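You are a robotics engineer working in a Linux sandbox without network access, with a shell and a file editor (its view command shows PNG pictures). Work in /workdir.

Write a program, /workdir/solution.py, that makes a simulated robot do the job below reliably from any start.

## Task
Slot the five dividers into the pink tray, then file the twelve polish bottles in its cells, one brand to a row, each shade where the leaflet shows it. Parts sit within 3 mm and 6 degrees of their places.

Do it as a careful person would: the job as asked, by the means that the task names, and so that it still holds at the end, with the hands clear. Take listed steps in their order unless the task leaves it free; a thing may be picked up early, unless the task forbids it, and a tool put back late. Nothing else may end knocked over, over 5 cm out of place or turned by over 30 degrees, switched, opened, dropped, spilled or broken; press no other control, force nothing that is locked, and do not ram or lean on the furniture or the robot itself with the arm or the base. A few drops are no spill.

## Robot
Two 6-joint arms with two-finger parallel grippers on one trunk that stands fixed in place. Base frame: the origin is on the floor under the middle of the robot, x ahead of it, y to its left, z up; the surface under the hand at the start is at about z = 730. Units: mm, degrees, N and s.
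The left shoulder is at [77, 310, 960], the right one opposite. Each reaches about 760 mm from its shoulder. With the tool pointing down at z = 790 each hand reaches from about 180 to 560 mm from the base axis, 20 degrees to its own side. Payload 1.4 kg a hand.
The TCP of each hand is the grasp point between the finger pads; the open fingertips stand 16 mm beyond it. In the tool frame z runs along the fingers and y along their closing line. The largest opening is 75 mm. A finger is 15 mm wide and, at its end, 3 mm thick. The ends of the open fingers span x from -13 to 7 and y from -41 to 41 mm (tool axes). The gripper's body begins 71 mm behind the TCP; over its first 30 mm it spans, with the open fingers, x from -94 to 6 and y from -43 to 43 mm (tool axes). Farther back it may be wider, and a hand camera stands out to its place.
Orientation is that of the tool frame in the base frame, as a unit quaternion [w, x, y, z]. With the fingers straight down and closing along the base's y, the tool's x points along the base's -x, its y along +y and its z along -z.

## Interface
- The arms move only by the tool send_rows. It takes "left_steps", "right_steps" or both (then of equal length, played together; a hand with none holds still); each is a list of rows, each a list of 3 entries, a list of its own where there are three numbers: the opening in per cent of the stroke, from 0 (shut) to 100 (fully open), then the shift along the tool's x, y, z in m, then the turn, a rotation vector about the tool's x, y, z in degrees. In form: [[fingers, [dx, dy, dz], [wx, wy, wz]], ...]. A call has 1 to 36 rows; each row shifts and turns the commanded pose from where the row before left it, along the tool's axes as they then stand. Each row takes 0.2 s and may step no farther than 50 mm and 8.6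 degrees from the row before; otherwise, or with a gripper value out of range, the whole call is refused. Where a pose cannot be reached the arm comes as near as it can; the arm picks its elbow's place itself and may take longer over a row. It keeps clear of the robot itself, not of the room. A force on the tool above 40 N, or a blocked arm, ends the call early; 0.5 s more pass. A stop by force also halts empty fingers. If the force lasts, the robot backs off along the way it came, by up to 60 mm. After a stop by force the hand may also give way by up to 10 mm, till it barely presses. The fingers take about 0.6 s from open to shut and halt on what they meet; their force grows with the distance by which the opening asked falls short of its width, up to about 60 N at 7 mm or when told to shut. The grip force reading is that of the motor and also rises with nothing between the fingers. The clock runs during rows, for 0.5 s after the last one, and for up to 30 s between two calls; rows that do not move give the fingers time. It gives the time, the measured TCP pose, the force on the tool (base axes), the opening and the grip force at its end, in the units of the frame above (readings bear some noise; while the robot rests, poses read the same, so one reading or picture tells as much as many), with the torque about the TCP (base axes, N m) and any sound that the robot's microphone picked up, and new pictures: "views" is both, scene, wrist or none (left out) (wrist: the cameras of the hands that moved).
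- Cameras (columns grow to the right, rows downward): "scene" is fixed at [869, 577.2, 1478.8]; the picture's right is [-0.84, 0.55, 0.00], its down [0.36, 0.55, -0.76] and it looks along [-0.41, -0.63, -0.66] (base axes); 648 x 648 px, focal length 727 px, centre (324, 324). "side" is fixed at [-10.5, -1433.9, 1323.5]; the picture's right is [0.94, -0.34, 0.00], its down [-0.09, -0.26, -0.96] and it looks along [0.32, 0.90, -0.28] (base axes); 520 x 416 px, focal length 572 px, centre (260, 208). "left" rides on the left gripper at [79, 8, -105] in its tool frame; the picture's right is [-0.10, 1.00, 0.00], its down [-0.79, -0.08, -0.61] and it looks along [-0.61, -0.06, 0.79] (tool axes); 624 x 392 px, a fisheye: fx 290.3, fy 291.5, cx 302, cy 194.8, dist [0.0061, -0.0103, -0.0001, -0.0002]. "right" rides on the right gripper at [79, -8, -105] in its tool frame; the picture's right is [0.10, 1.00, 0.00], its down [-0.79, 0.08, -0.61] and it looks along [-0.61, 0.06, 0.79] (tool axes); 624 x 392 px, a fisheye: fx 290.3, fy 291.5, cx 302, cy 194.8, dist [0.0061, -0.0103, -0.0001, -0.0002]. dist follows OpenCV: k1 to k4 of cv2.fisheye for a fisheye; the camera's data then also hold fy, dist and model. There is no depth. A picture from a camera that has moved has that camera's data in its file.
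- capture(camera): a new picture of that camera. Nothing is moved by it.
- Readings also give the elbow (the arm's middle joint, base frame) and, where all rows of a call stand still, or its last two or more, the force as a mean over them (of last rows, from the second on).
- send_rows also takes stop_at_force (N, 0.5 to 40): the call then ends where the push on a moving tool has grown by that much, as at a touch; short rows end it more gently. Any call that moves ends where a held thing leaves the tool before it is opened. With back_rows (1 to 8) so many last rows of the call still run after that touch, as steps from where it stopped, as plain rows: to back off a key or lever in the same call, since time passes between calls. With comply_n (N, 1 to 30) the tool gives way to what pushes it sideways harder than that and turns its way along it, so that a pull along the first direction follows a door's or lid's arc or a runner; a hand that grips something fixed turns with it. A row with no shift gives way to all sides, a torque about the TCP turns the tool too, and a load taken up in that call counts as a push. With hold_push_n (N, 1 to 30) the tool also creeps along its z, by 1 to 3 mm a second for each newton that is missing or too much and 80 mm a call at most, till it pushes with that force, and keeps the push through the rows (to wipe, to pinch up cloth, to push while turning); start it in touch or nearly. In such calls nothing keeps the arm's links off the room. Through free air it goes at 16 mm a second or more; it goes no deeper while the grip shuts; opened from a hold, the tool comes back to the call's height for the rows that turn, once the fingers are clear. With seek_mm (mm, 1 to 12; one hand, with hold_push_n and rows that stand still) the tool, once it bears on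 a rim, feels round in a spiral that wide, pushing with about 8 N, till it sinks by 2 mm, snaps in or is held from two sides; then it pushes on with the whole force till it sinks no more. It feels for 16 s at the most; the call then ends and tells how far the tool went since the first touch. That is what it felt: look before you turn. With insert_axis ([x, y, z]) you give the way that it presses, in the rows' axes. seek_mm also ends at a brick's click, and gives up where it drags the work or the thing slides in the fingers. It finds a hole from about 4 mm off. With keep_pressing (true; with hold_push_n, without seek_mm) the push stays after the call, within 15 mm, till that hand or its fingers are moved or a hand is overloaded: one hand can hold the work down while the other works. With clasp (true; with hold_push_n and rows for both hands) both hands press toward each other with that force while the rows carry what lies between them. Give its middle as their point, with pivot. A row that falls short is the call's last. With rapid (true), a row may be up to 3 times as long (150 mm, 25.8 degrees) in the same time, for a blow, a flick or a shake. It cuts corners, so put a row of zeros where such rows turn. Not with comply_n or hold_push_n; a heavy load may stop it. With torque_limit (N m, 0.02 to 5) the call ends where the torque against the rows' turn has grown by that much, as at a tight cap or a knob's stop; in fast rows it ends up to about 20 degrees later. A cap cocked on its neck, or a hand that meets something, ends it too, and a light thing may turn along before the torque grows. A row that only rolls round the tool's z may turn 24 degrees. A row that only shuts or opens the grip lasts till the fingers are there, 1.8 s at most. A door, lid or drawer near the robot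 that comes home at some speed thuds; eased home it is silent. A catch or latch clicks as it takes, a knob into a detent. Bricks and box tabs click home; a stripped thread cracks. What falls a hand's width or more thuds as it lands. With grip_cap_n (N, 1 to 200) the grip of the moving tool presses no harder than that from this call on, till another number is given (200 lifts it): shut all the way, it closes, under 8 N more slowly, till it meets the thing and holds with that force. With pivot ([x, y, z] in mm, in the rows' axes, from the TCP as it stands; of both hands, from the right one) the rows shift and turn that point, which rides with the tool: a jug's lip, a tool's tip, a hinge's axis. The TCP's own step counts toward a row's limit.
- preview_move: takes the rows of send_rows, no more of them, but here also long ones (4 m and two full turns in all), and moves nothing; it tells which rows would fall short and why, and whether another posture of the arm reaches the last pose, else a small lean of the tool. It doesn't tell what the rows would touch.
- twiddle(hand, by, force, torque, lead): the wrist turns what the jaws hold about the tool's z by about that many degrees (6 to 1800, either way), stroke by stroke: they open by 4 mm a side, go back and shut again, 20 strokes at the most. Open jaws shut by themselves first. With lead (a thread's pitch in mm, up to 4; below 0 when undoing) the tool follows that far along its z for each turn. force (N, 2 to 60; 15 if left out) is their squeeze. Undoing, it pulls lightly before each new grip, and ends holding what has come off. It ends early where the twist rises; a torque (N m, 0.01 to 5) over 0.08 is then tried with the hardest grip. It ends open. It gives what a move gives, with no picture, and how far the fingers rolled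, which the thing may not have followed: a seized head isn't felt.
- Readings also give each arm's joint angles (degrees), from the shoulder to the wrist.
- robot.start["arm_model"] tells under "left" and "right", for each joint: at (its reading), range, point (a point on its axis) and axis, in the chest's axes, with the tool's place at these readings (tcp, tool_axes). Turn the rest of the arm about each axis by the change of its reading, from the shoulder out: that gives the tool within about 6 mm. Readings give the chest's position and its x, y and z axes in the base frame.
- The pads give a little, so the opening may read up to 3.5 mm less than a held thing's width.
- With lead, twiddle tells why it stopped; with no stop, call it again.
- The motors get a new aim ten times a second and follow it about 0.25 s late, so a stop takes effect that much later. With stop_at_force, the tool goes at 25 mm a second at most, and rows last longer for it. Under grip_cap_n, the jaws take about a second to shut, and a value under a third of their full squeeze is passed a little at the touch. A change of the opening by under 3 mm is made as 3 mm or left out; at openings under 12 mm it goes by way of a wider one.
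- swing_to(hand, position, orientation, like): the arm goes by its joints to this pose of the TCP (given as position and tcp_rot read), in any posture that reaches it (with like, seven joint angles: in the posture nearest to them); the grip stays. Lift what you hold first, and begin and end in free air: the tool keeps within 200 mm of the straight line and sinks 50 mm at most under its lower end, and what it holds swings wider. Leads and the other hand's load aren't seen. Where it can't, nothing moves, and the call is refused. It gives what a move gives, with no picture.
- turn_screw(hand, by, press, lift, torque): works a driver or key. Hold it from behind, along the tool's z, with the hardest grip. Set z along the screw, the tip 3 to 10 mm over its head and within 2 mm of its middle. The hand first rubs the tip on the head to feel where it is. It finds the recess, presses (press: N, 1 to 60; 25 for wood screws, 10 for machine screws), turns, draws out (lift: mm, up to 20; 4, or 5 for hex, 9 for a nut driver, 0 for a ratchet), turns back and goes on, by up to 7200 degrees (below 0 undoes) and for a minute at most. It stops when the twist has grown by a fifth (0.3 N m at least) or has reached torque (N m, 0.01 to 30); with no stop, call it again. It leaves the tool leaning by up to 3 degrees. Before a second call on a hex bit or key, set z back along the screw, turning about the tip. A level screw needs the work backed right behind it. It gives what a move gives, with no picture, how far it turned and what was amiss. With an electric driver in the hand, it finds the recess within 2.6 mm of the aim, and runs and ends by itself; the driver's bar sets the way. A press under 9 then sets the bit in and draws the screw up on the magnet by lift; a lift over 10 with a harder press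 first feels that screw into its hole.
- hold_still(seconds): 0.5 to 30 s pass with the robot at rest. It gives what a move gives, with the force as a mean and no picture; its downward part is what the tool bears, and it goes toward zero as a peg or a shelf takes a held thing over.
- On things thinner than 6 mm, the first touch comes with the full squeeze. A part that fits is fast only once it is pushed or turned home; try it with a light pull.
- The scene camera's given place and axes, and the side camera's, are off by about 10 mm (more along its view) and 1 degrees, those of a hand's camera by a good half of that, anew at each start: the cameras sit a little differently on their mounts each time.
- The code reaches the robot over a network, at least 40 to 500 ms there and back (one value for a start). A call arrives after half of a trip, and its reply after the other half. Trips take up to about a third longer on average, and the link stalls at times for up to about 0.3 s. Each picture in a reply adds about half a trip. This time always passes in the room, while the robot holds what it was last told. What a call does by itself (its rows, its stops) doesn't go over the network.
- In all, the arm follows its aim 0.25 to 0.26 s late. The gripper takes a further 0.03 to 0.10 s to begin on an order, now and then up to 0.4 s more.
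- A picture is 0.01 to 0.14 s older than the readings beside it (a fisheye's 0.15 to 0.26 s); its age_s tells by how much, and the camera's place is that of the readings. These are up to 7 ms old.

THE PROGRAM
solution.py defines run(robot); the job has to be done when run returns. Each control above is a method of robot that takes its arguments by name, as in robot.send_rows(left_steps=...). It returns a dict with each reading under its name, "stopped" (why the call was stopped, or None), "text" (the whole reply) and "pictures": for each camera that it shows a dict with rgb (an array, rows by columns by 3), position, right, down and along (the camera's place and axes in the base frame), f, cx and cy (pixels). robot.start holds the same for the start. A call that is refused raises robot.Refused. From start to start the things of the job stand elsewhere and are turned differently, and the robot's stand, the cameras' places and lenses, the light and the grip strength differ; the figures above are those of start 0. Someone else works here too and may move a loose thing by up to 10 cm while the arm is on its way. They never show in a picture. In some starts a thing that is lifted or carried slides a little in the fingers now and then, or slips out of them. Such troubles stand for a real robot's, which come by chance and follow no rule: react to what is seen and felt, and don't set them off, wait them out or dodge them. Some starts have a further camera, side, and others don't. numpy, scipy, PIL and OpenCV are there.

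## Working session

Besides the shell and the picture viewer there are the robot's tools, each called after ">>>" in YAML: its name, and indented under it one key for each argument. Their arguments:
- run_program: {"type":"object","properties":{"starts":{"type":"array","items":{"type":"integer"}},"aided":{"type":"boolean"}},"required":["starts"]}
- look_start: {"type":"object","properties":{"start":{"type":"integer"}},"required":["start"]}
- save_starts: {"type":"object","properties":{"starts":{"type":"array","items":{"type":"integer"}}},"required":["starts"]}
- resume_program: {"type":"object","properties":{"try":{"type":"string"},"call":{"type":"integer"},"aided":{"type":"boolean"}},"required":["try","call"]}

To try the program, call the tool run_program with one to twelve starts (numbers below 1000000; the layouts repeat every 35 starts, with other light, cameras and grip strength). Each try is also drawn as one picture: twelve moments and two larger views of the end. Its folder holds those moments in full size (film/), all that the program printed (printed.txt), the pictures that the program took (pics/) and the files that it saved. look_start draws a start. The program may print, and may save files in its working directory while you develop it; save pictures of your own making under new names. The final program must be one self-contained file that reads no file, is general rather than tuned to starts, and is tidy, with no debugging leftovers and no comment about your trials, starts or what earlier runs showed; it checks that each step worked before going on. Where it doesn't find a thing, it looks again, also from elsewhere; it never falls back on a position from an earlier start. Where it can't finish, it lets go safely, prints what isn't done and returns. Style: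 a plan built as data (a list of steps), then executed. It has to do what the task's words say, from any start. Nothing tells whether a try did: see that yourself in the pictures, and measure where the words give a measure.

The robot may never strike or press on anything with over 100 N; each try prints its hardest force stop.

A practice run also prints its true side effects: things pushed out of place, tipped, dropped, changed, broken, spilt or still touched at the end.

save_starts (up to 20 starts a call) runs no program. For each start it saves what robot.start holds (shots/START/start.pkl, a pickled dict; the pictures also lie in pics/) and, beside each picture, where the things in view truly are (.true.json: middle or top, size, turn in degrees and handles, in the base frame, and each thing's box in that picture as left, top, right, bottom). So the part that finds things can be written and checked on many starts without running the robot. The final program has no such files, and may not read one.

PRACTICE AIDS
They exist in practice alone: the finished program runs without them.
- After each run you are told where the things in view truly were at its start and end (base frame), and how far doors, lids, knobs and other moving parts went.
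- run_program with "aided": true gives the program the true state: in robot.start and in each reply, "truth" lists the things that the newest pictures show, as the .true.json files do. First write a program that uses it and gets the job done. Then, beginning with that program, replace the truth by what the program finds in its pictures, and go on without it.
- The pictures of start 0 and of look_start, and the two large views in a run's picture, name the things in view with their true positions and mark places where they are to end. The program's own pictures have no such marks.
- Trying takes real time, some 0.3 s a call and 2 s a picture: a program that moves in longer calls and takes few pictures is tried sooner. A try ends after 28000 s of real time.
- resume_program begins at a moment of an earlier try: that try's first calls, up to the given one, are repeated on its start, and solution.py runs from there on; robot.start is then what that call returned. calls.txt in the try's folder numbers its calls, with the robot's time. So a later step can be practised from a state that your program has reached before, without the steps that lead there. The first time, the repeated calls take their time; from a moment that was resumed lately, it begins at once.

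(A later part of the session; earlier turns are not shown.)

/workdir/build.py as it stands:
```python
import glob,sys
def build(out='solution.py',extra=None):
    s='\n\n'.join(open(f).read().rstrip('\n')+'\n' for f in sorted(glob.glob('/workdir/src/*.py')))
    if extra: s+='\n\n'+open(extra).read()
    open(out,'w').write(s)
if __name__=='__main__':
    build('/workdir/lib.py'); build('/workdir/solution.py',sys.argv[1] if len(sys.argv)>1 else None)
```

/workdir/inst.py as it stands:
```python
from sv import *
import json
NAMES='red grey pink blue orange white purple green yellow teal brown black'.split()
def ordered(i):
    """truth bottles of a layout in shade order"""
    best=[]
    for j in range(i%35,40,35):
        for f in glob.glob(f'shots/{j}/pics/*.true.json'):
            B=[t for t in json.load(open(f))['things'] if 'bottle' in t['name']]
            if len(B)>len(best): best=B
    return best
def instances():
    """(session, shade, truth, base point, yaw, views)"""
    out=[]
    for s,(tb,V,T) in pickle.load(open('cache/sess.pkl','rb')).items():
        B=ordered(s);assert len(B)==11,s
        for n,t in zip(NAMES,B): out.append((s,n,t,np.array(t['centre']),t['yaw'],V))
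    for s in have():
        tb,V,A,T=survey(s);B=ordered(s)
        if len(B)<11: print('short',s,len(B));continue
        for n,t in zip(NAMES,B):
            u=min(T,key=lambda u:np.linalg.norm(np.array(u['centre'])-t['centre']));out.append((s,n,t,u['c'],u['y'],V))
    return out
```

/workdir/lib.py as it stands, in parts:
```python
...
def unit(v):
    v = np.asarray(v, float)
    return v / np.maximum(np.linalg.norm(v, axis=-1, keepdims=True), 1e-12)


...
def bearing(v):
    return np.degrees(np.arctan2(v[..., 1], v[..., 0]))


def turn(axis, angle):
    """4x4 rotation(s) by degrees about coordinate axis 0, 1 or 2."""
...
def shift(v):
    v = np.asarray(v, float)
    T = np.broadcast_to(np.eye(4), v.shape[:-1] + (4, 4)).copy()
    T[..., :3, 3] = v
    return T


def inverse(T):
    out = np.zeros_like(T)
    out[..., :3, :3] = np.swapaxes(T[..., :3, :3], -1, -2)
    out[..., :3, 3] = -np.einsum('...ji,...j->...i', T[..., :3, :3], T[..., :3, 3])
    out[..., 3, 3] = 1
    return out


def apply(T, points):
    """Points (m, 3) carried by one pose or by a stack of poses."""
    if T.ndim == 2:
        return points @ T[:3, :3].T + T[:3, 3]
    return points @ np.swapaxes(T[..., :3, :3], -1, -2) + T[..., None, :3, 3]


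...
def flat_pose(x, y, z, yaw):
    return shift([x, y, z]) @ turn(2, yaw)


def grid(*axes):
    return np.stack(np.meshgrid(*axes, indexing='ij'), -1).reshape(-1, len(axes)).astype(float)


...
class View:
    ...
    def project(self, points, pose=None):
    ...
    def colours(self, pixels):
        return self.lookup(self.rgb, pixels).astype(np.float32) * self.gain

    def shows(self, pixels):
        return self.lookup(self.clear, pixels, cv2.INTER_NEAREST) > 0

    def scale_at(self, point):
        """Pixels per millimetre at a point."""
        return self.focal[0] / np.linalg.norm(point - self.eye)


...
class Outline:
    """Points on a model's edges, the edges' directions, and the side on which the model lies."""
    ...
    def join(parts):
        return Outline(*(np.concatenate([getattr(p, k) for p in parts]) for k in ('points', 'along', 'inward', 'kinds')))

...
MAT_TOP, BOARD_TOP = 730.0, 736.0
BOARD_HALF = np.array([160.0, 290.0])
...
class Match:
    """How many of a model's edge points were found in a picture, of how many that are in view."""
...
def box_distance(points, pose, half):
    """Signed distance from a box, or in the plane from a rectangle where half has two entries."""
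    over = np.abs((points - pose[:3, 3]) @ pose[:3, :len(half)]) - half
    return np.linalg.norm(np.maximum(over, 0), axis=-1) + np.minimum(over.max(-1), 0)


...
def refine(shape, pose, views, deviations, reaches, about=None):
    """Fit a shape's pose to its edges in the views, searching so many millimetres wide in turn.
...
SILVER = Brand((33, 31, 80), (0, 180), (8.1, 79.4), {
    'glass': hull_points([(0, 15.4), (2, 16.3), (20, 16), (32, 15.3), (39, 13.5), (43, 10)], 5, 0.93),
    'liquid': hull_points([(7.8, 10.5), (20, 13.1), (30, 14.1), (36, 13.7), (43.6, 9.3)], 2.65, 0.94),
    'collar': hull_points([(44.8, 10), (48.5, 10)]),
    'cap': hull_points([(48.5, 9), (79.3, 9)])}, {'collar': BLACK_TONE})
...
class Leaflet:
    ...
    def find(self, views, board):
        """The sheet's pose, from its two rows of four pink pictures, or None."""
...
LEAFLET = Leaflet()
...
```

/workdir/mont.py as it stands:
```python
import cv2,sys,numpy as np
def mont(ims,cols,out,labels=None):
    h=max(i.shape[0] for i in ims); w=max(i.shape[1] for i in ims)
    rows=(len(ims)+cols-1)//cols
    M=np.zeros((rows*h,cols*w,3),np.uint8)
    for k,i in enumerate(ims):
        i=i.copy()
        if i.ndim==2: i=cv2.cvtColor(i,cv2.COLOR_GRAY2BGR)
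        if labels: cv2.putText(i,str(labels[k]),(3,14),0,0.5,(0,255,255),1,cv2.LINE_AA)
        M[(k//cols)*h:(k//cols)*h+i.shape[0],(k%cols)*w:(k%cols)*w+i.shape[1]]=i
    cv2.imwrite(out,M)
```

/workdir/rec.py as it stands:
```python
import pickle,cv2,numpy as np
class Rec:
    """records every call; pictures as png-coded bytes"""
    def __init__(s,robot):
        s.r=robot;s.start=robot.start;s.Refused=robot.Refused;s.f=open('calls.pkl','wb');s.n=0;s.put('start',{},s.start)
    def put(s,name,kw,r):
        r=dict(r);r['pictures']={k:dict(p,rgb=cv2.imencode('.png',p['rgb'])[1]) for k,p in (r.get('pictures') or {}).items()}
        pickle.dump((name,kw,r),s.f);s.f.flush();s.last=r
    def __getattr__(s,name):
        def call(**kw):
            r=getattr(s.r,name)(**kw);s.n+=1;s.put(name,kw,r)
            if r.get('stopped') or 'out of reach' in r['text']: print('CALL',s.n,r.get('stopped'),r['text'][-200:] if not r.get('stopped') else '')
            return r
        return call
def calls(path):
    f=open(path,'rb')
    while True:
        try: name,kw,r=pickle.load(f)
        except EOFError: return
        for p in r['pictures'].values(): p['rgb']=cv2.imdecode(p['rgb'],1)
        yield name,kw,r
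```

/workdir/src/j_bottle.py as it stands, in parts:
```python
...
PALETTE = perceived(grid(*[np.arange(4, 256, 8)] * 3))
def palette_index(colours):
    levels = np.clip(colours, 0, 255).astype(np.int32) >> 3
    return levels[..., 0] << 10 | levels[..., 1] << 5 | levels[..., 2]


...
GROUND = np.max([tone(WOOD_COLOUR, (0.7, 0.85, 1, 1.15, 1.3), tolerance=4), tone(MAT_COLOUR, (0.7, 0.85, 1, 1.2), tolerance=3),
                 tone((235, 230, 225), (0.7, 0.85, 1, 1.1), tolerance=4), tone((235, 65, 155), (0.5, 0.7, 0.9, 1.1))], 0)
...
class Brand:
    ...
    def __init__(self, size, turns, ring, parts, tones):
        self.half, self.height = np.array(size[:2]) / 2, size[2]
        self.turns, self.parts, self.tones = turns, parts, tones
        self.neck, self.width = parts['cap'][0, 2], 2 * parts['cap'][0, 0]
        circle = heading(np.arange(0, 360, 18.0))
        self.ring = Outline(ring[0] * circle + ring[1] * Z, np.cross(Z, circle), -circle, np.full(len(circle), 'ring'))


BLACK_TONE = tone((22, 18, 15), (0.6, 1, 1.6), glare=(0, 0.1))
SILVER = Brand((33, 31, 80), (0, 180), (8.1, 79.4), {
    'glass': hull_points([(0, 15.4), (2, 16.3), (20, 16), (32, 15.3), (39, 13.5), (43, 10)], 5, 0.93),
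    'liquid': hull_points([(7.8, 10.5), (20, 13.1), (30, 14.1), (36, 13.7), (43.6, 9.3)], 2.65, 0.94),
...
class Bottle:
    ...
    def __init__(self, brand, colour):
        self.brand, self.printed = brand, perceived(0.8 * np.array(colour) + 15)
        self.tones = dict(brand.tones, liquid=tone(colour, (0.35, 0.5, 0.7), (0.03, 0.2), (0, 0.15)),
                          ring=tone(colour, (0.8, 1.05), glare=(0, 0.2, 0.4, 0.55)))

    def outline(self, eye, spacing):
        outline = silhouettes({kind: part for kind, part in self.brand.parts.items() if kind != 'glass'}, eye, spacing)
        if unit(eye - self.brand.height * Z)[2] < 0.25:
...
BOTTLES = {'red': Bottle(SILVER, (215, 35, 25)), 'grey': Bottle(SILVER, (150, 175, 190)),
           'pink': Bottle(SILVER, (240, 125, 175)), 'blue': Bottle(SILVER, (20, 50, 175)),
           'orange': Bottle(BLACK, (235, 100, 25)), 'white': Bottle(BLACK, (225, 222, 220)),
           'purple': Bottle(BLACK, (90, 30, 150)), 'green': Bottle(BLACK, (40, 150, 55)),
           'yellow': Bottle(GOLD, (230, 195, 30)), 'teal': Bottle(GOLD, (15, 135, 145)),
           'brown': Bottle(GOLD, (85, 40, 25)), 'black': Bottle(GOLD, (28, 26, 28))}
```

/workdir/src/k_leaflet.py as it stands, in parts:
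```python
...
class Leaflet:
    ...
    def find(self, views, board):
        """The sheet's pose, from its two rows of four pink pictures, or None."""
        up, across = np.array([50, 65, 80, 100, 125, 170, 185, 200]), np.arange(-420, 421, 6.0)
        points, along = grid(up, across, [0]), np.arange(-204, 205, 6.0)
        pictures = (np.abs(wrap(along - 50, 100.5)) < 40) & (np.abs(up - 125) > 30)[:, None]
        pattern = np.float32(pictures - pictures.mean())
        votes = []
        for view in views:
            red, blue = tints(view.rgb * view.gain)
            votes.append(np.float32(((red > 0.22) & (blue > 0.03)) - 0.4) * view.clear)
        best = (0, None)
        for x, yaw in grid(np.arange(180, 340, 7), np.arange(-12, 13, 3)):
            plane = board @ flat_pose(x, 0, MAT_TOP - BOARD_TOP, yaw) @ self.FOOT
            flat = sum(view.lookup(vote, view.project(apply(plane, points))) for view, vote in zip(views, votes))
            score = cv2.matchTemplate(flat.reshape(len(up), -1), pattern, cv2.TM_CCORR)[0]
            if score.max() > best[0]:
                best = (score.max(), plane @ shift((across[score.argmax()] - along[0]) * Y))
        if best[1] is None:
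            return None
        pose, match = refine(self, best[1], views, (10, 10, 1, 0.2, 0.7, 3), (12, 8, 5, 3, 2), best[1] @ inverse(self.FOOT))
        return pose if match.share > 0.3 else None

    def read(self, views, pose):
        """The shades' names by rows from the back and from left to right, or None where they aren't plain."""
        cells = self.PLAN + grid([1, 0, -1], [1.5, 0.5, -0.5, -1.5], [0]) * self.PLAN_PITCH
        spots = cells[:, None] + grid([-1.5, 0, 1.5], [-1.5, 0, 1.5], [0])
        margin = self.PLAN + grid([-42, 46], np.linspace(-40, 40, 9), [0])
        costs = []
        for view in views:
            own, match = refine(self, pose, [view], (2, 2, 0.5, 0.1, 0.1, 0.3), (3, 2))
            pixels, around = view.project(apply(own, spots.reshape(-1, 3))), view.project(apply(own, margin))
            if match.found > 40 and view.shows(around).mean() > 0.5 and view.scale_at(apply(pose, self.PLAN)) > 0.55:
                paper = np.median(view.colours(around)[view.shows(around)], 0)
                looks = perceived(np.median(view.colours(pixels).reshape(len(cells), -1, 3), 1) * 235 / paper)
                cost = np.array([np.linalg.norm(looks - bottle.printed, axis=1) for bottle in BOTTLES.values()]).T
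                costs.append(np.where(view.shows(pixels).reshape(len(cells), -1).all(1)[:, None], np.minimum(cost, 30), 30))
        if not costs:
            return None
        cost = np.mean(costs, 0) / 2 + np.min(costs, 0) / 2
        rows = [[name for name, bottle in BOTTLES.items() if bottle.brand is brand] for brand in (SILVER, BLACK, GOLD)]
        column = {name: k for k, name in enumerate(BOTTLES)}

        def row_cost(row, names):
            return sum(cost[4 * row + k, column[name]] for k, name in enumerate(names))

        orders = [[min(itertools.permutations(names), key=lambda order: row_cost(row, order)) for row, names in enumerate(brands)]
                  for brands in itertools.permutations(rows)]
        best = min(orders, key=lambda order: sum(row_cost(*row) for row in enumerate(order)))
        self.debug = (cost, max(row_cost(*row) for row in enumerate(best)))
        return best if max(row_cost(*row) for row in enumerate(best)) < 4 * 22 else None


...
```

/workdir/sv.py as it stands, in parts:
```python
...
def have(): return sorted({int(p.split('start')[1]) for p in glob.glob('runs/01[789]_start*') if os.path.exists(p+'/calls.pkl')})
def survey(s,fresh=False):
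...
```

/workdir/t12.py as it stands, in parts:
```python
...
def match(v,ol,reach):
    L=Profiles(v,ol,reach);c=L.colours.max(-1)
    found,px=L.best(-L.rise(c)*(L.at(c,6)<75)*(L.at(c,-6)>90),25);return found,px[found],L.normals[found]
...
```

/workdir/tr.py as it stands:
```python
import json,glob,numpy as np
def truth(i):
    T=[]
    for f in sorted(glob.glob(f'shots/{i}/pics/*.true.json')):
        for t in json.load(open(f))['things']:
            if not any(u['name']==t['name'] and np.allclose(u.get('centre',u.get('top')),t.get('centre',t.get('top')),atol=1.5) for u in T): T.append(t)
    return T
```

View /workdir/v/a.png

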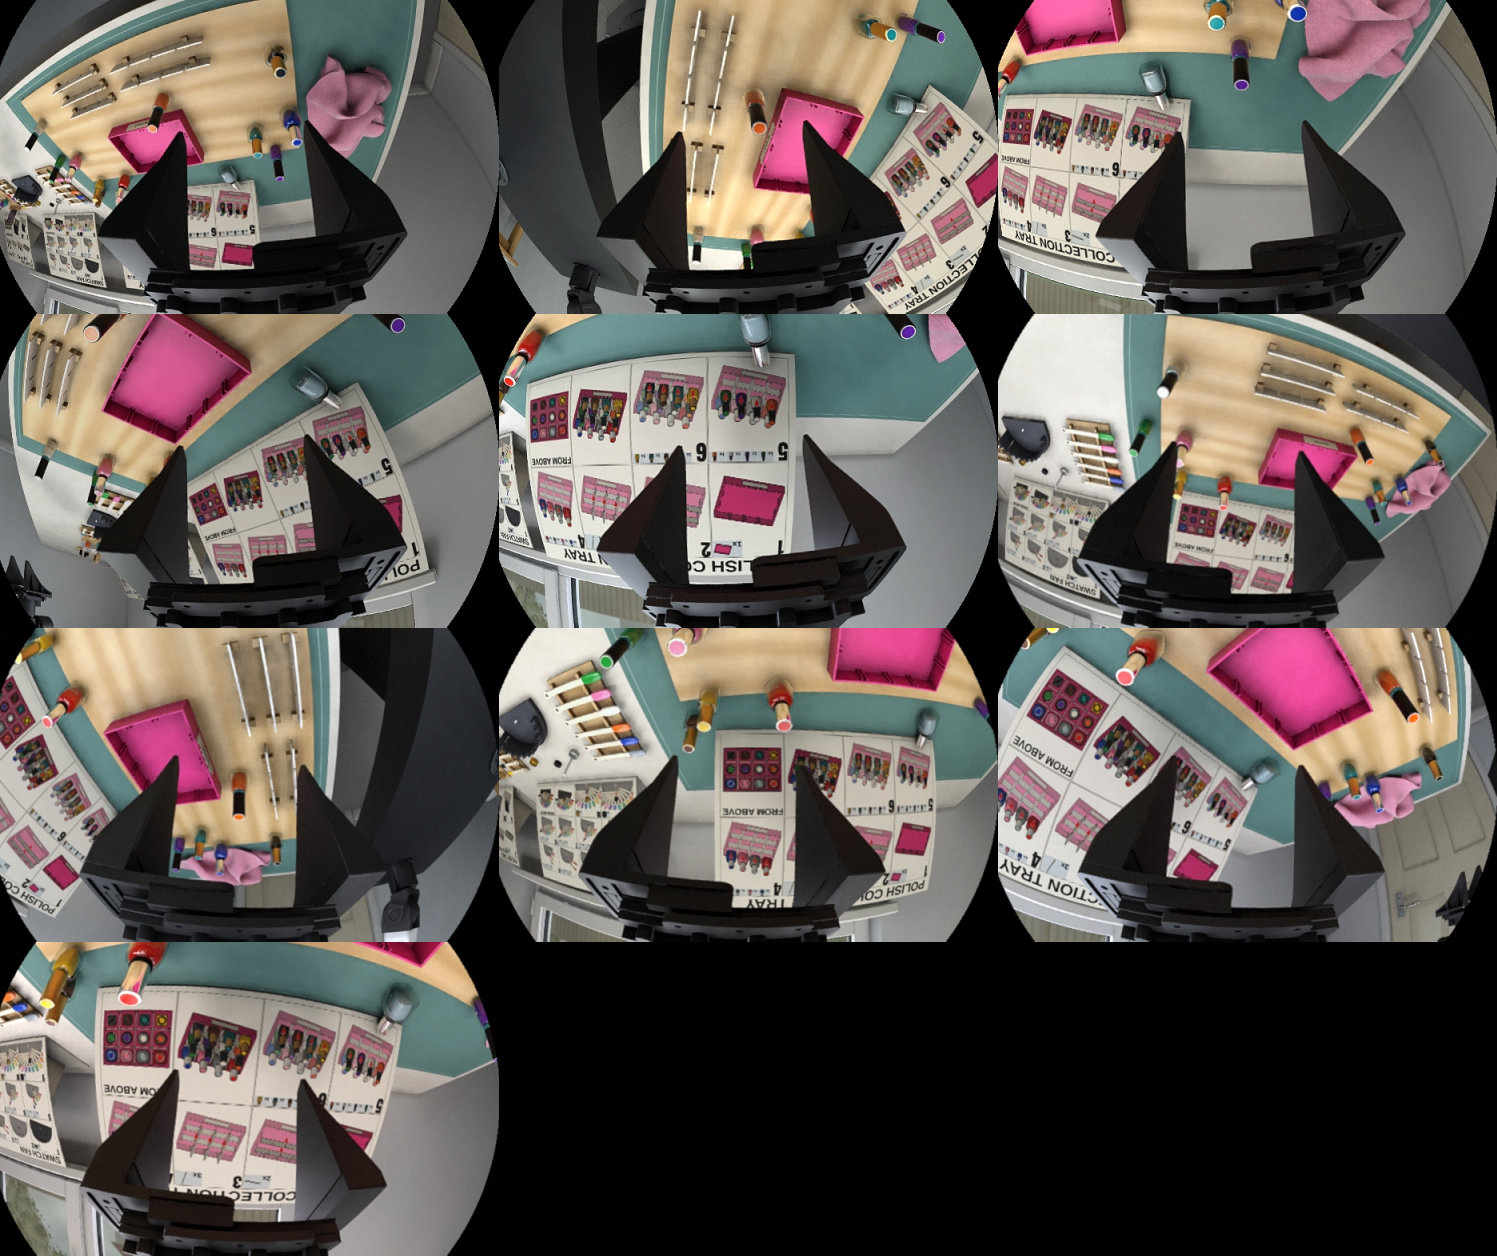

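```bash
cd /workdir && python3 -c "
from sv import *
for s in (29,30,32):
    tb,V,A,T=survey(s,True);print(s,' '.join('%s%.2f/%.2f'%('' if getattr(v,'placed',1) else '!',v.match['board'].share,v.match['tray'].share) for v in V))
print(T[5]);print(T[6])
"
```

```text
29 0.82/0.57 0.75/0.54 0.73/0.68 0.80/0.78 0.57/0.00 0.74/0.75 0.81/0.76 0.70/0.89 0.73/0.77 0.59/0.89 0.83/0.90
30 0.79/0.59 0.85/0.70 0.81/0.70 0.77/0.70 0.74/0.04 0.77/0.87 0.85/0.79 0.82/0.91 0.80/0.95 0.83/0.89 0.81/0.94
32 0.79/0.51 0.84/0.58 0.88/0.69 0.81/0.81 0.73/0.01 0.78/0.80 0.79/0.78 0.79/0.92 0.80/0.95 0.73/0.87 0.57/0.55
{'name': 'polish bottle', 'centre': [659.0, -170.0, 748.0], 'size': [33.0, 31.0, 80.0], 'yaw': 17.0, 'tilt': 88, 'foot_top_z': [730.0, 765.0], 'c': array([ 664., -203.,  748.]), 'y': np.float64(17.0)}
{'name': 'polish bottle', 'centre': [663.0, 99.0, 746.0], 'size': [33.0, 31.0, 80.0], 'yaw': -64.0, 'tilt': 91, 'foot_top_z': [729.0, 764.0], 'box': [328, 258, 349, 292], 'c': array([668.,  66., 746.]), 'y': np.float64(-64.0)}
```

```bash
cd /workdir && cat > src/l_search.py <<'E'
# ------------------------------------------------------- looking for bottles

LIQUID_HEIGHT = 24.0


def footing(board, points):
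    """Height of what lies under points: the board or the mat."""
    return np.where(box_distance(points, board, BOARD_HALF) < 0, BOARD_TOP, MAT_TOP)


def is_upright(pose):
    return pose[2, 2] > np.cos(np.radians(20))


def likeness(shape, poses, views):
    """For each pose, how much the colours in the views are those of the bottle's parts there."""
    total, weight = np.zeros((2, len(poses)))
    height, radius, angle, share = shape.brand.marks.T
    axis, middle = poses[:, None, :3, 2], apply(poses, height[:, None] * Z)
    for view in views:
        sight = unit(view.eye - middle)
        across = unit(np.cross(axis, sight))
        out = np.cos(angle)[:, None] * np.cross(across, axis) + np.sin(angle)[:, None] * across
        pixels = view.project(middle + radius[:, None] * out)
        shown = share * view.shows(pixels) * (((sight * axis).sum(-1) > 0.2) | (height < shape.brand.height - 1))
        shown *= min(view.scale_at(middle[0, 0]), 1.5)
        total += (shown * shape.odds[shape.brand.mark_kinds, palette_index(view.colours(pixels))]).sum(1)
        weight += shown.sum(1)
    return total / (weight + 0.5)


def likely_spots(shape, views, points, count=8):
    """The points of a level grid (rows, columns, 3) at which the views best agree on the liquid's colour."""
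    total, weight = np.zeros((2,) + points.shape[:2], np.float32)
    for view in views:
        pixels = view.project(points)
        total += view.shows(pixels) * shape.odds[0, palette_index(view.colours(pixels))]
        weight += view.shows(pixels)
    evidence = cv2.blur(total / (weight + 1), (4, 4))
    peaks = evidence * (evidence >= cv2.dilate(evidence, np.ones((9, 9), np.uint8)))
    return points.reshape(-1, 3)[np.argsort(-peaks.ravel())[:count]]


def postures(shape, spot, board):
    """Poses in which a bottle might stand, and lie or lean, with its liquid near a spot."""
    near = spot + grid([-6, -3, 0, 3, 6], [-6, -3, 0, 3, 6], [0])
    standing = shift(np.c_[near[:, :2], footing(board, near)])
    x, y, azimuth, rise = grid([-5, 0, 5], [-5, 0, 5], np.arange(0, 360, 12), [0, 20]).T
    near = spot + np.c_[x, y, 0 * x]
    height = footing(board, near) + shape.brand.half[1] * np.cos(np.radians(rise)) + LIQUID_HEIGHT * np.sin(np.radians(rise))
    return standing, shift(np.c_[near[:, :2], height]) @ turn(2, azimuth) @ turn(1, 90 - rise) @ shift(-LIQUID_HEIGHT * Z)


def fit_bottle(shape, pose, views, board, reaches, off=6.0):
    """A bottle's pose from its edges; it may tilt only where it lies or stands near the board's edge."""
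    middle = apply(pose, LIQUID_HEIGHT * Z)
    views = [view for view in views if view.shows(view.project(middle))]
    if not views:
        return pose, Match(0, 0)
    if not is_upright(pose):
        deviations = (off / 2, off, off, 2 * off, off, 0.02)
    elif abs(box_distance(middle, board, BOARD_HALF)) < 12:
        deviations = (off, off, off / 2, off, off, 0.02)
    else:
        deviations = (off, off, 0.05, 0.02, 0.02, 0.02)
        pose = flat_pose(*pose[:2, 3], footing(board, middle), bearing(pose[:3, 0]))
    views = sorted(views, key=lambda view: -view.scale_at(middle))[:6]
    return refine(shape, pose, views, deviations, reaches, pose @ shift(LIQUID_HEIGHT * Z))


def sightings(shape, views, board, area):
    """Where a bottle may be in an area (a level grid), as (score, pose), the best first."""
    guesses = []
    for spot in np.vstack([likely_spots(shape, views, area + z * Z, 5) for z in (746, 757)]):
        for poses in postures(shape, spot, board):
            score = likeness(shape, poses, views)
            guesses.append((score.max(), poses[score.argmax()]))
    found = []
    for score, guess in sorted(guesses, key=lambda guess: -guess[0])[:8]:
        pose, match = fit_bottle(shape, guess, views, board, (5, 3, 2, 1.5))
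        found.append((likeness(shape, pose[None], views)[0] * match.share, pose, score, match.share))
    return sorted(found, key=lambda sighting: -sighting[0])
E
python3 - <<'E'
import re
p='/workdir/src/j_bottle.py';s=open(p).read()
s=s.replace("""        self.ring = Outline(ring[0] * circle + ring[1] * Z, np.cross(Z, circle), -circle, np.full(len(circle), 'ring'))
""","""        self.ring = Outline(ring[0] * circle + ring[1] * Z, np.cross(Z, circle), -circle, np.full(len(circle), 'ring'))
        liquid, cap = 0.7 * self.half[1], self.width / 2
        marks = [grid([16, 24, 31], [liquid], [-0.8, 0, 0.8], [0.05]), grid(self.neck + np.array([5, 15, 25]), [cap], [-0.7, 0, 0.7], [0.035]),
                 grid([self.neck - 2], [cap], [-0.8, 0, 0.8], [0.04 * ('collar' in tones)]), grid([self.height], [3], [0, 2, 4], [0.07])]
        self.marks, self.mark_kinds = np.vstack(marks), np.repeat(range(len(marks)), [len(m) for m in marks])
""")
s=s.replace("""glare=(0, 0.2, 0.4, 0.55)))
""","""glare=(0, 0.2, 0.4, 0.55)))
        like = np.array([self.tones.get(kind, np.full(len(PALETTE), 0.2)) for kind in ('liquid', 'cap', 'collar', 'ring')])
        self.odds = np.float32(like / (like + 0.7 * GROUND + 0.08))
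""")
open(p,'w').write(s)
p='/workdir/src/k_leaflet.py';s=open(p).read()
s=s.replace("        self.debug = (cost, max(row_cost(*row) for row in enumerate(best)))\n","").replace("np.arange(-12, 13, 3)","np.arange(-21, 22, 3)")
open(p,'w').write(s)
E
python3 build.py && cat > t48.py <<'E'
from inst import *
import sys,time
np.set_printoptions(precision=2,suppress=True,linewidth=200)
def truths(s):
    tb,V,A,T=survey(s);B=ordered(s)
    return {n:min(T,key=lambda u:np.linalg.norm(np.array(u['centre'])-t['centre'])) for n,t in zip(NAMES,B)}
if __name__=='__main__':
  for s in map(int,sys.argv[1:]):
    tb,V,A,T=survey(s);TT=truths(s);t0=time.time()
    xs,ys=np.arange(-200,301,4.),np.arange(-400,401,4.)
    area=apply(tb.board,grid(xs,ys,[-BOARD_TOP])).reshape(len(xs),len(ys),3)
    out=[]
    for n,B in BOTTLES.items():
        F=sightings(B,V,tb.board,area)
        if n=='black': out.append('black %.2f/%.2f'%(F[0][0],max([f[0] for f in F if np.linalg.norm(f[1][:3,3]-F[0][1][:3,3])>30]+[0])));continue
        t=TT[n];err=[np.linalg.norm(apply(f[1],B.brand.height/2*Z)-t['c']) for f in F]
        good=[k for k,e in enumerate(err) if e<6];bad=[k for k,e in enumerate(err) if e>=6]
        out.append('%s%s%s %s/%s'%('!!' if err[0]>6 else '',n,'(L)' if t['tilt']>2 else '','%.2f(%.1f)'%(F[good[0]][0],err[good[0]]) if good else '-','%.2f(%.0f)'%(F[bad[0]][0],err[bad[0]]) if bad else '-'))
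    print(s,'%.0fs'%(time.time()-t0),' '.join(out),flush=True)
E
export OMP_NUM_THREADS=1 OPENBLAS_NUM_THREADS=1; python3 t48.py 0 1 2 3 5 6 7 10 12 > /tmp/a.txt & python3 t48.py 13 19 20 21 27 29 30 32 > /tmp/b.txt; wait; cat /tmp/a.txt /tmp/b.txt
```

```text
0 7s red 0.42(1.1)/0.28(170) !!grey -/0.06(301) !!pink -/0.14(391) blue 0.45(0.8)/0.22(61) orange 0.56(0.7)/0.11(610) !!white -/0.05(176) purple 0.46(0.8)/0.09(60) green 0.55(0.6)/0.17(23) yellow 0.41(0.7)/0.16(13) !!teal -/0.07(421) brown 0.60(0.4)/0.47(466) black 0.57/0.11
1 8s !!red(L) -/0.22(371) grey(L) 0.26(1.1)/0.13(22) !!pink -/0.18(419) blue 0.44(0.1)/0.25(102) orange 0.61(0.8)/0.10(506) !!white(L) -/0.18(409) purple 0.55(0.9)/0.17(19) green 0.50(0.9)/0.13(14) yellow 0.44(0.5)/0.21(20) !!teal -/0.08(477) brown 0.63(0.6)/0.53(327) black 0.66/0.17
2 7s red 0.46(0.9)/0.25(82) !!grey(L) -/0.05(478) !!pink -/0.13(569) blue 0.50(0.8)/0.18(191) orange 0.59(0.8)/0.10(539) !!white -/0.04(329) purple 0.54(1.1)/0.12(192) green 0.58(0.2)/0.09(25) yellow(L) 0.43(1.2)/0.06(26) !!teal -/0.07(522) !!brown(L) 0.37(1.9)/0.48(404) black 0.07/0.03
3 7s red 0.50(0.3)/0.27(69) !!grey(L) -/0.07(459) !!pink -/0.04(590) blue 0.52(0.2)/0.18(104) orange 0.60(0.3)/0.10(35) !!white -/0.05(239) purple 0.71(0.2)/0.12(31) green 0.60(0.5)/0.10(33) yellow 0.48(1.7)/0.17(14) teal 0.56(0.3)/0.14(12) brown 0.63(0.4)/0.43(68) black 0.03/0.02
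5 7s red 0.36(0.7)/0.21(339) grey(L) 0.19(4.0)/0.12(20) pink(L) 0.35(2.7)/0.19(298) blue 0.23(0.3)/0.12(58) orange 0.60(0.6)/0.11(39) !!white -/0.14(503) purple 0.29(0.3)/0.09(30) green 0.59(0.9)/0.16(17) yellow 0.54(1.4)/0.15(21) !!teal -/0.06(493) brown 0.47(0.7)/0.42(527) black 0.52/0.06
6 8s red 0.48(0.7)/0.22(349) grey 0.42(0.7)/0.27(367) !!pink -/0.08(582) blue 0.49(0.8)/0.28(122) orange 0.64(0.6)/0.16(594) !!white -/0.12(428) purple 0.66(0.6)/0.17(23) green 0.59(0.5)/0.11(23) yellow(L) 0.39(4.7)/0.06(32) teal 0.56(0.6)/0.14(20) brown 0.53(0.4)/0.28(430) black 0.42/0.09
7 7s red 0.52(0.3)/0.26(101) grey 0.42(0.3)/0.16(218) !!pink -/0.17(346) blue 0.37(0.3)/0.13(672) orange 0.56(0.2)/0.18(549) !!white -/0.14(570) purple 0.52(0.4)/0.09(71) green 0.55(0.5)/0.12(25) yellow(L) 0.35(1.9)/0.05(31) !!teal -/0.14(310) !!brown -/0.27(249) black 0.35/0.13
10 7s red(L) 0.40(1.3)/0.27(180) grey 0.38(0.3)/0.13(422) !!pink -/0.15(422) blue 0.50(0.7)/0.22(77) orange 0.63(0.8)/0.21(495) !!white -/0.16(523) purple 0.59(0.4)/0.21(28) green 0.61(1.0)/0.09(32) yellow 0.54(0.3)/0.16(48) teal 0.55(0.2)/0.19(11) brown 0.59(0.2)/0.53(330) black 0.59/0.22
12 7s !!red(L) 0.25(2.0)/0.25(297) grey 0.30(0.6)/0.17(212) !!pink(L) -/0.24(23) blue 0.40(0.4)/0.20(90) orange 0.57(0.7)/0.16(471) !!white -/0.14(572) purple 0.54(0.9)/0.11(91) green 0.60(0.8)/0.21(15) yellow 0.48(0.3)/0.10(19) !!teal -/0.09(475) !!brown(L) 0.29(1.9)/0.45(548) black 0.56/0.15
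13 8s red 0.44(0.6)/0.28(82) grey 0.37(0.5)/0.27(132) !!pink -/0.18(441) blue 0.47(1.1)/0.27(67) orange 0.65(0.4)/0.15(586) !!white -/0.15(550) purple 0.60(1.5)/0.17(19) green 0.40(0.6)/0.09(291) yellow 0.46(0.7)/0.20(15) !!teal -/0.17(197) !!brown(L) 0.31(2.4)/0.32(355) black 0.44/0.32
19 8s red 0.43(1.0)/0.21(341) grey 0.38(1.4)/0.12(270) !!pink -/0.18(328) blue 0.26(0.3)/0.13(51) orange 0.60(1.0)/0.11(39) !!white -/0.14(457) purple 0.37(0.3)/0.10(50) green(L) 0.40(1.4)/0.08(180) yellow(L) 0.41(2.3)/0.10(14) !!teal -/0.03(230) brown 0.45(1.8)/0.42(571) black 0.53/0.22
20 8s red 0.48(0.9)/0.24(283) !!grey(L) -/0.19(9) !!pink -/0.13(328) blue 0.47(0.6)/0.25(98) orange 0.63(0.3)/0.14(530) !!white -/0.13(516) purple 0.67(0.7)/0.14(30) green 0.54(0.5)/0.11(28) yellow 0.46(0.3)/0.16(24) !!teal -/0.04(138) !!brown 0.41(0.9)/0.45(599) black 0.59/0.13
21 8s red 0.49(0.3)/0.23(31) grey 0.36(2.5)/0.21(6) !!pink(L) -/0.20(169) blue 0.43(0.2)/0.24(97) orange 0.58(0.3)/0.14(24) !!white -/0.17(542) purple 0.63(0.9)/0.19(23) green 0.64(0.6)/0.15(19) yellow 0.50(0.3)/0.20(12) !!teal -/0.04(422) brown 0.67(0.5)/0.47(343) black 0.53/0.36
27 7s red 0.48(1.3)/0.24(433) grey 0.40(1.0)/0.18(228) !!pink(L) -/0.14(297) blue 0.44(0.1)/0.27(155) orange 0.63(0.4)/0.15(571) !!white -/0.14(498) purple 0.66(1.0)/0.16(39) green 0.64(0.7)/0.09(29) yellow 0.46(0.0)/0.17(13) teal 0.49(0.9)/0.21(11) brown 0.65(0.5)/0.42(494) black 0.55/0.14
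29 8s red 0.55(0.5)/0.24(293) !!grey(L) -/0.16(9) !!pink -/0.11(568) blue 0.50(0.2)/0.26(61) orange 0.51(0.3)/0.13(312) !!white -/0.12(456) purple 0.67(0.5)/0.11(62) green 0.55(1.2)/0.14(18) yellow(L) 0.46(1.2)/0.06(27) teal 0.50(0.3)/0.17(12) brown 0.58(0.3)/0.40(191) black 0.48/0.39
30 8s red 0.52(0.3)/0.23(367) grey 0.45(0.5)/0.12(462) pink(L) 0.29(1.4)/0.07(605) blue 0.45(0.6)/0.22(106) orange 0.61(0.3)/0.14(578) !!white -/0.16(566) purple 0.70(0.5)/0.13(30) green 0.59(0.6)/0.08(354) yellow 0.41(0.1)/0.11(25) teal 0.53(0.4)/0.13(426) brown 0.52(0.8)/0.27(60) black 0.38/0.32
32 7s !!red(L) 0.28(4.1)/0.28(137) !!grey(L) -/0.15(12) !!pink -/0.19(333) blue 0.22(0.3)/0.11(45) orange 0.39(0.5)/0.15(541) !!white -/0.16(482) purple 0.29(0.3)/0.11(22) green 0.56(1.0)/0.20(17) yellow 0.38(1.0)/0.12(112) teal 0.47(0.6)/0.09(19) brown 0.59(0.4)/0.40(494) black 0.53/0.04
```

```bash
cd /workdir && cat > t49.py <<'E'
from t48 import *
xs,ys=np.arange(-220,321,4.),np.arange(-420,421,4.)
def colours_at(views,points):
    out=[]
    for view in views:
        px=view.project(points);out.append((palette_index(view.colours(px)),view.shows(px)))
    return np.array([o[0] for o in out],np.int16),np.array([o[1] for o in out])
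def ev(odds,C,k): return cv2.blur(np.float32((odds[C[0]]*C[1]).sum(0)/(C[1].sum(0)+.5)),(k,k))
def rank(E,area,c):
    pk=E*(E>=cv2.dilate(E,np.ones((7,7),np.uint8)));o=np.argsort(-pk.ravel())[:40];d=np.linalg.norm(area.reshape(-1,3)[o,:2]-c[:2],axis=1)
    k=np.flatnonzero(d<13);return k[0] if len(k) else 99
R={}
for s in have():
    tb,V,A,T=survey(s);TT=truths(s)
    area=apply(tb.board,grid(xs,ys,[-BOARD_TOP])).reshape(len(xs),len(ys),3)
    lf=LEAFLET.find(V,tb.board);ok=apply(inverse(lf@inverse(LEAFLET.FOOT)),area)[...,0]<5
    C={z:colours_at(V,area+z*Z) for z in(746,760,790,805,813,817)}
    for n,B in BOTTLES.items():
        if n=='black': continue
        t=TT[n];top={72:805,80:813,84:817}[B.brand.height]
        if t['tilt']<20:
            l=ev(B.odds[0],C[760],4);cap=ev(B.odds[1],C[790],2);d=ev(B.odds[3],C[top],2)
            hp=lambda e:np.maximum(e-cv2.blur(e,(15,15)),0)
            Es=[hp(l),l*cap*d,hp(l)*d*cap,hp(l*cap*d),(hp(l)+.02)*(hp(d)+.02)*cap];c=t['c']
        else:
            l=ev(B.odds[0],C[746],4);hp=lambda e:np.maximum(e-cv2.blur(e,(15,15)),0)
            k=1 if B.brand is not SILVER else 2
            cap=hp(ev(B.odds[k],C[746],2));near=cv2.dilate(cap,cv2.getStructuringElement(cv2.MORPH_ELLIPSE,(17,17)))
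            Es=[hp(l),hp(l)*near,hp(l)*(near+.05)]
            c=t['c']
        if t['tilt']<20: R.setdefault(n,[]).append([rank(E*ok,area,c) for E in Es])
        else:
            rr=[]
            for E in Es:
                E=E*ok;pk=E*(E>=cv2.dilate(E,np.ones((7,7),np.uint8)));o=np.argsort(-pk.ravel())[:40];d=np.linalg.norm(area.reshape(-1,3)[o,:2]-c[:2],axis=1);k=np.flatnonzero(d<26);rr.append((int(k[0]),int(d[k[0]])) if len(k) else 99)
            print(s,n,rr)
for n,r in R.items(): print(n,np.max(r,0),np.mean(r,0))
E
python3 t49.py
```

```text
1 red [(1, 25), (0, 25), (0, 25)]
1 grey [(28, 23), (19, 23), (19, 23)]
1 white [99, (18, 14), (22, 14)]
2 grey [(28, 20), (16, 20), (16, 20)]
2 yellow [(0, 4), (0, 4), (0, 4)]
2 brown [(3, 21), (0, 6), (0, 6)]
3 grey [(26, 7), (10, 3), (10, 3)]
5 grey [99, (21, 24), (22, 24)]
5 pink [(0, 25), (0, 25), (0, 25)]
6 yellow [(0, 3), (0, 3), (0, 3)]
7 yellow [(0, 23), (0, 23), (0, 23)]
10 red [(0, 24), (0, 24), (0, 24)]
12 red [(0, 21), (0, 21), (0, 21)]
12 pink [99, 99, 99]
12 brown [(1, 20), (2, 4), (2, 4)]
13 brown [(1, 5), (0, 5), (0, 5)]
19 green [(1, 20), (0, 16), (0, 16)]
19 yellow [(0, 13), (0, 13), (0, 13)]
20 grey [(24, 24), (12, 24), (13, 24)]
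21 pink [(1, 23), (0, 22), (0, 22)]
29 grey [(21, 24), (7, 24), (8, 24)]
29 yellow [(0, 14), (0, 14), (0, 14)]
30 pink [(0, 19), (0, 19), (0, 19)]
32 red [(1, 2), (0, 2), (0, 2)]
32 grey [99, (18, 11), (19, 11)]
red [0 0 0 0 0] [0. 0. 0. 0. 0.]
grey [1 0 1 0 2] [0.2 0.  0.1 0.  0.4]
pink [0 9 0 0 0] [0.   5.69 0.   0.   0.  ]
blue [1 0 0 0 0] [0.18 0.   0.   0.   0.  ]
orange [0 0 0 0 0] [0. 0. 0. 0. 0.]
white [29  2  0  0  2] [8.12 0.12 0.   0.   0.19]
purple [1 0 0 0 0] [0.06 0.   0.   0.   0.  ]
green [0 0 0 0 0] [0. 0. 0. 0. 0.]
yellow [0 0 0 0 0] [0. 0. 0. 0. 0.]
teal [8 0 0 0 0] [0.59 0.   0.   0.   0.  ]
brown [1 0 0 0 0] [0.29 0.   0.   0.   0.  ]
```

```bash
cd /workdir && cat > t50.py <<'E'
from t48 import *
from mont import mont
ims=[];lab=[]
for s,n in((1,'grey'),(1,'white'),(2,'grey'),(3,'grey'),(5,'grey'),(12,'pink'),(29,'grey'),(32,'grey'),(12,'brown')):
    tb,V,A,T=survey(s);t=truths(s)[n]
    W=sorted([v for v in V if v.shows(v.project(t['c']))],key=lambda v:-v.scale_at(t['c']))[:4]
    for v in W+[W[-1]]*(4-len(W)):
        p=v.project(t['c']);r=55*v.scale_at(t['c']);k=80/r
        M=np.array([[k,0,80-k*p[0]],[0,k,80-k*p[1]]]);ims.append(cv2.warpAffine(np.uint8(np.clip(v.rgb*v.gain,0,255))[...,::-1],M,(160,160),flags=cv2.INTER_CUBIC));lab.append('%d %s %.1f'%(s,n,v.scale_at(t['c'])))
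mont(ims,8,'v/a.png',lab)
E
python3 t50.py
```

```text
(no output)
```

View /workdir/v/a.png

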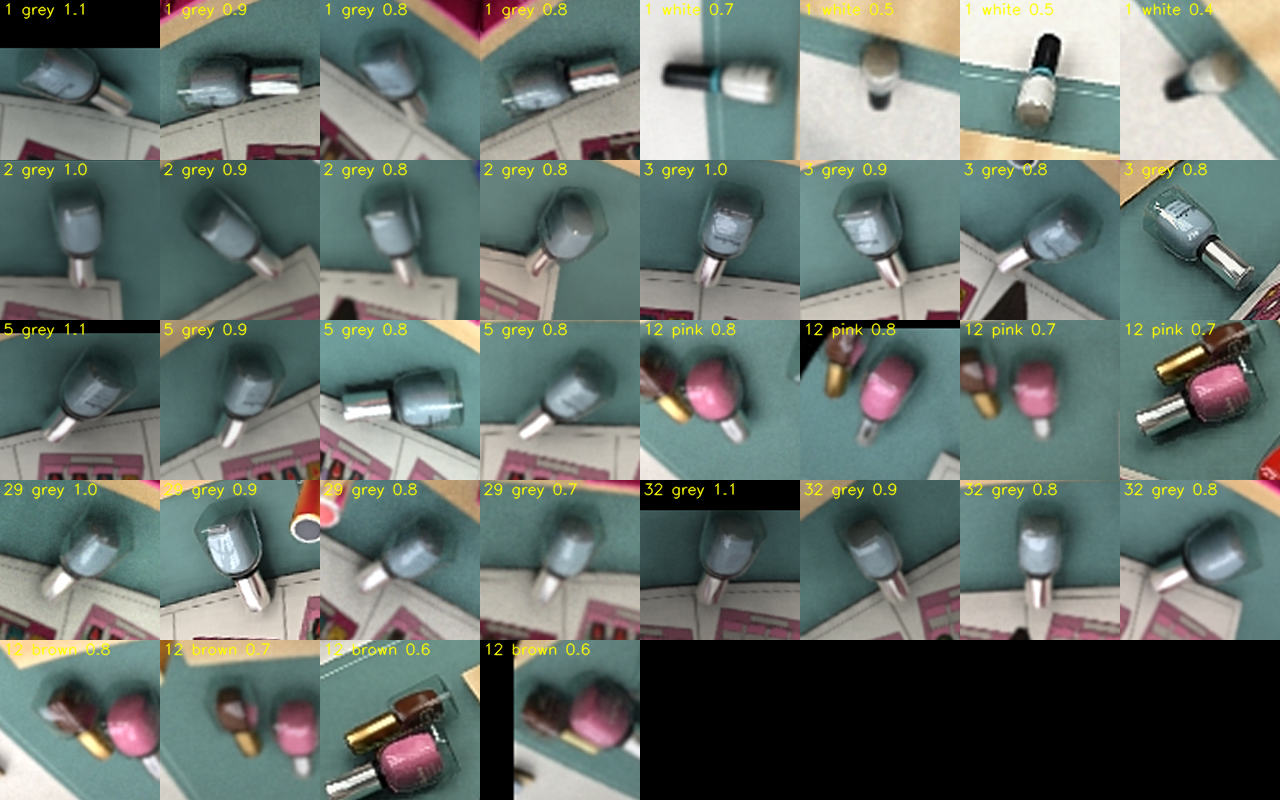

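```bash
cd /workdir && cat > t51.py <<'E'
from t48 import *
from mont import mont
xs,ys=np.arange(-220,341,4.),np.arange(-420,421,4.)
def colours_at(views,points):
    out=[]
    for view in views:
        px=view.project(points);out.append((palette_index(view.colours(px)),view.shows(px),np.minimum(view.focal[0]/np.linalg.norm(points-view.eye,axis=-1),1.5)))
    return np.array([o[0] for o in out],np.int16),np.array([o[1]*o[2]**2 for o in out])
def ev(odds,C,k): return cv2.blur(np.float32((odds[C[0]]*C[1]).sum(0)/(C[1].sum(0)+.2)),(k,k))
ims=[]
for s,n in((1,'grey'),(1,'white'),(5,'grey'),(32,'grey')):
    tb,V,A,T=survey(s);t=truths(s)[n];B=BOTTLES[n]
    area=apply(tb.board,grid(xs,ys,[-BOARD_TOP])).reshape(len(xs),len(ys),3);C=colours_at(V,area+746*Z)
    P=grid(*[np.arange(4,256,8)]*3)
    rgb=(P[C[0]]*C[1][...,None]).sum(0)/(C[1].sum(0)[...,None]+1e-3);ims.append(np.uint8(rgb[...,::-1]))
    l=ev(B.odds[0],C,3);im=cv2.cvtColor(np.uint8(l*255),cv2.COLOR_GRAY2BGR);p=apply(inverse(tb.board),t['c']);cv2.circle(im,(int((p[1]+420)/4),int((p[0]+220)/4)),12,(0,0,255),1);ims.append(im)
    ims.append(np.uint8(255*ev(B.odds[1 if n=='white' else 2],C,2)))
mont([cv2.resize(i,None,fx=2,fy=2) for i in ims],3,'v/a.png')
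E
python3 t51.py
```

```text
(no output)
```

View /workdir/v/a.png

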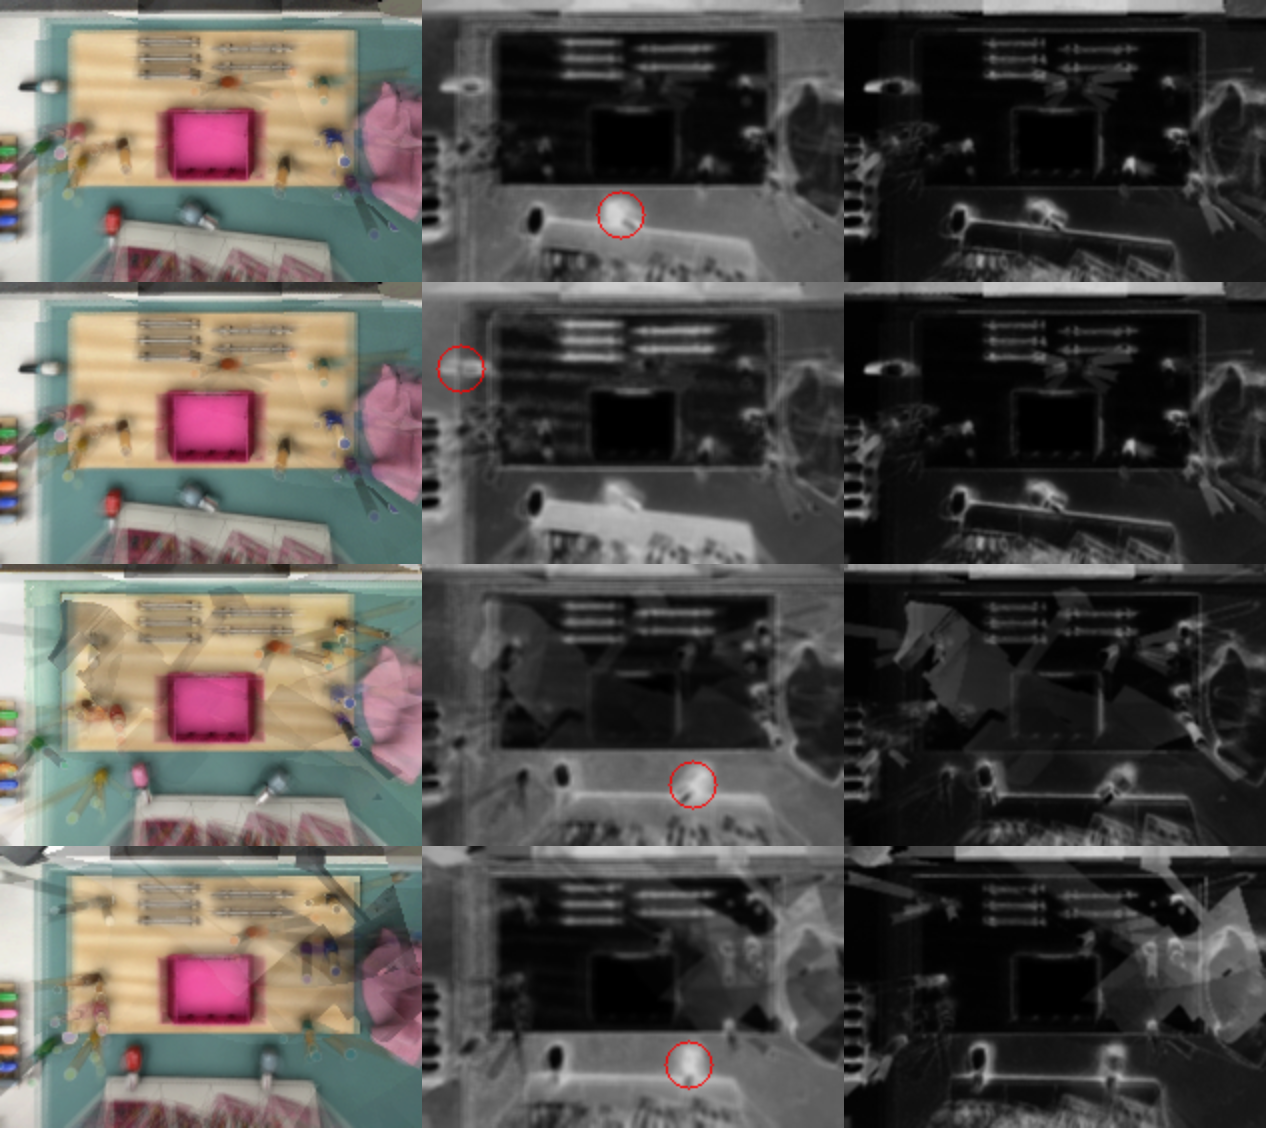

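```bash
cd /workdir && cat > t52.py <<'E'
from inst import *
from mont import mont
ims=[];lab=[]
for s in (5,32):
    tb,V,A,T=survey(s)
    for v in V:
        ims.append(cv2.resize(np.uint8(np.clip(v.rgb*v.gain,0,255))[...,::-1],(312,196),interpolation=cv2.INTER_AREA));lab.append(str(v.gain.round(2)))
    ims.append(ims[-1]*0);lab.append('')
mont(ims,4,'v/a.png',lab)
E
python3 t52.py
```

```text
(no output)
```

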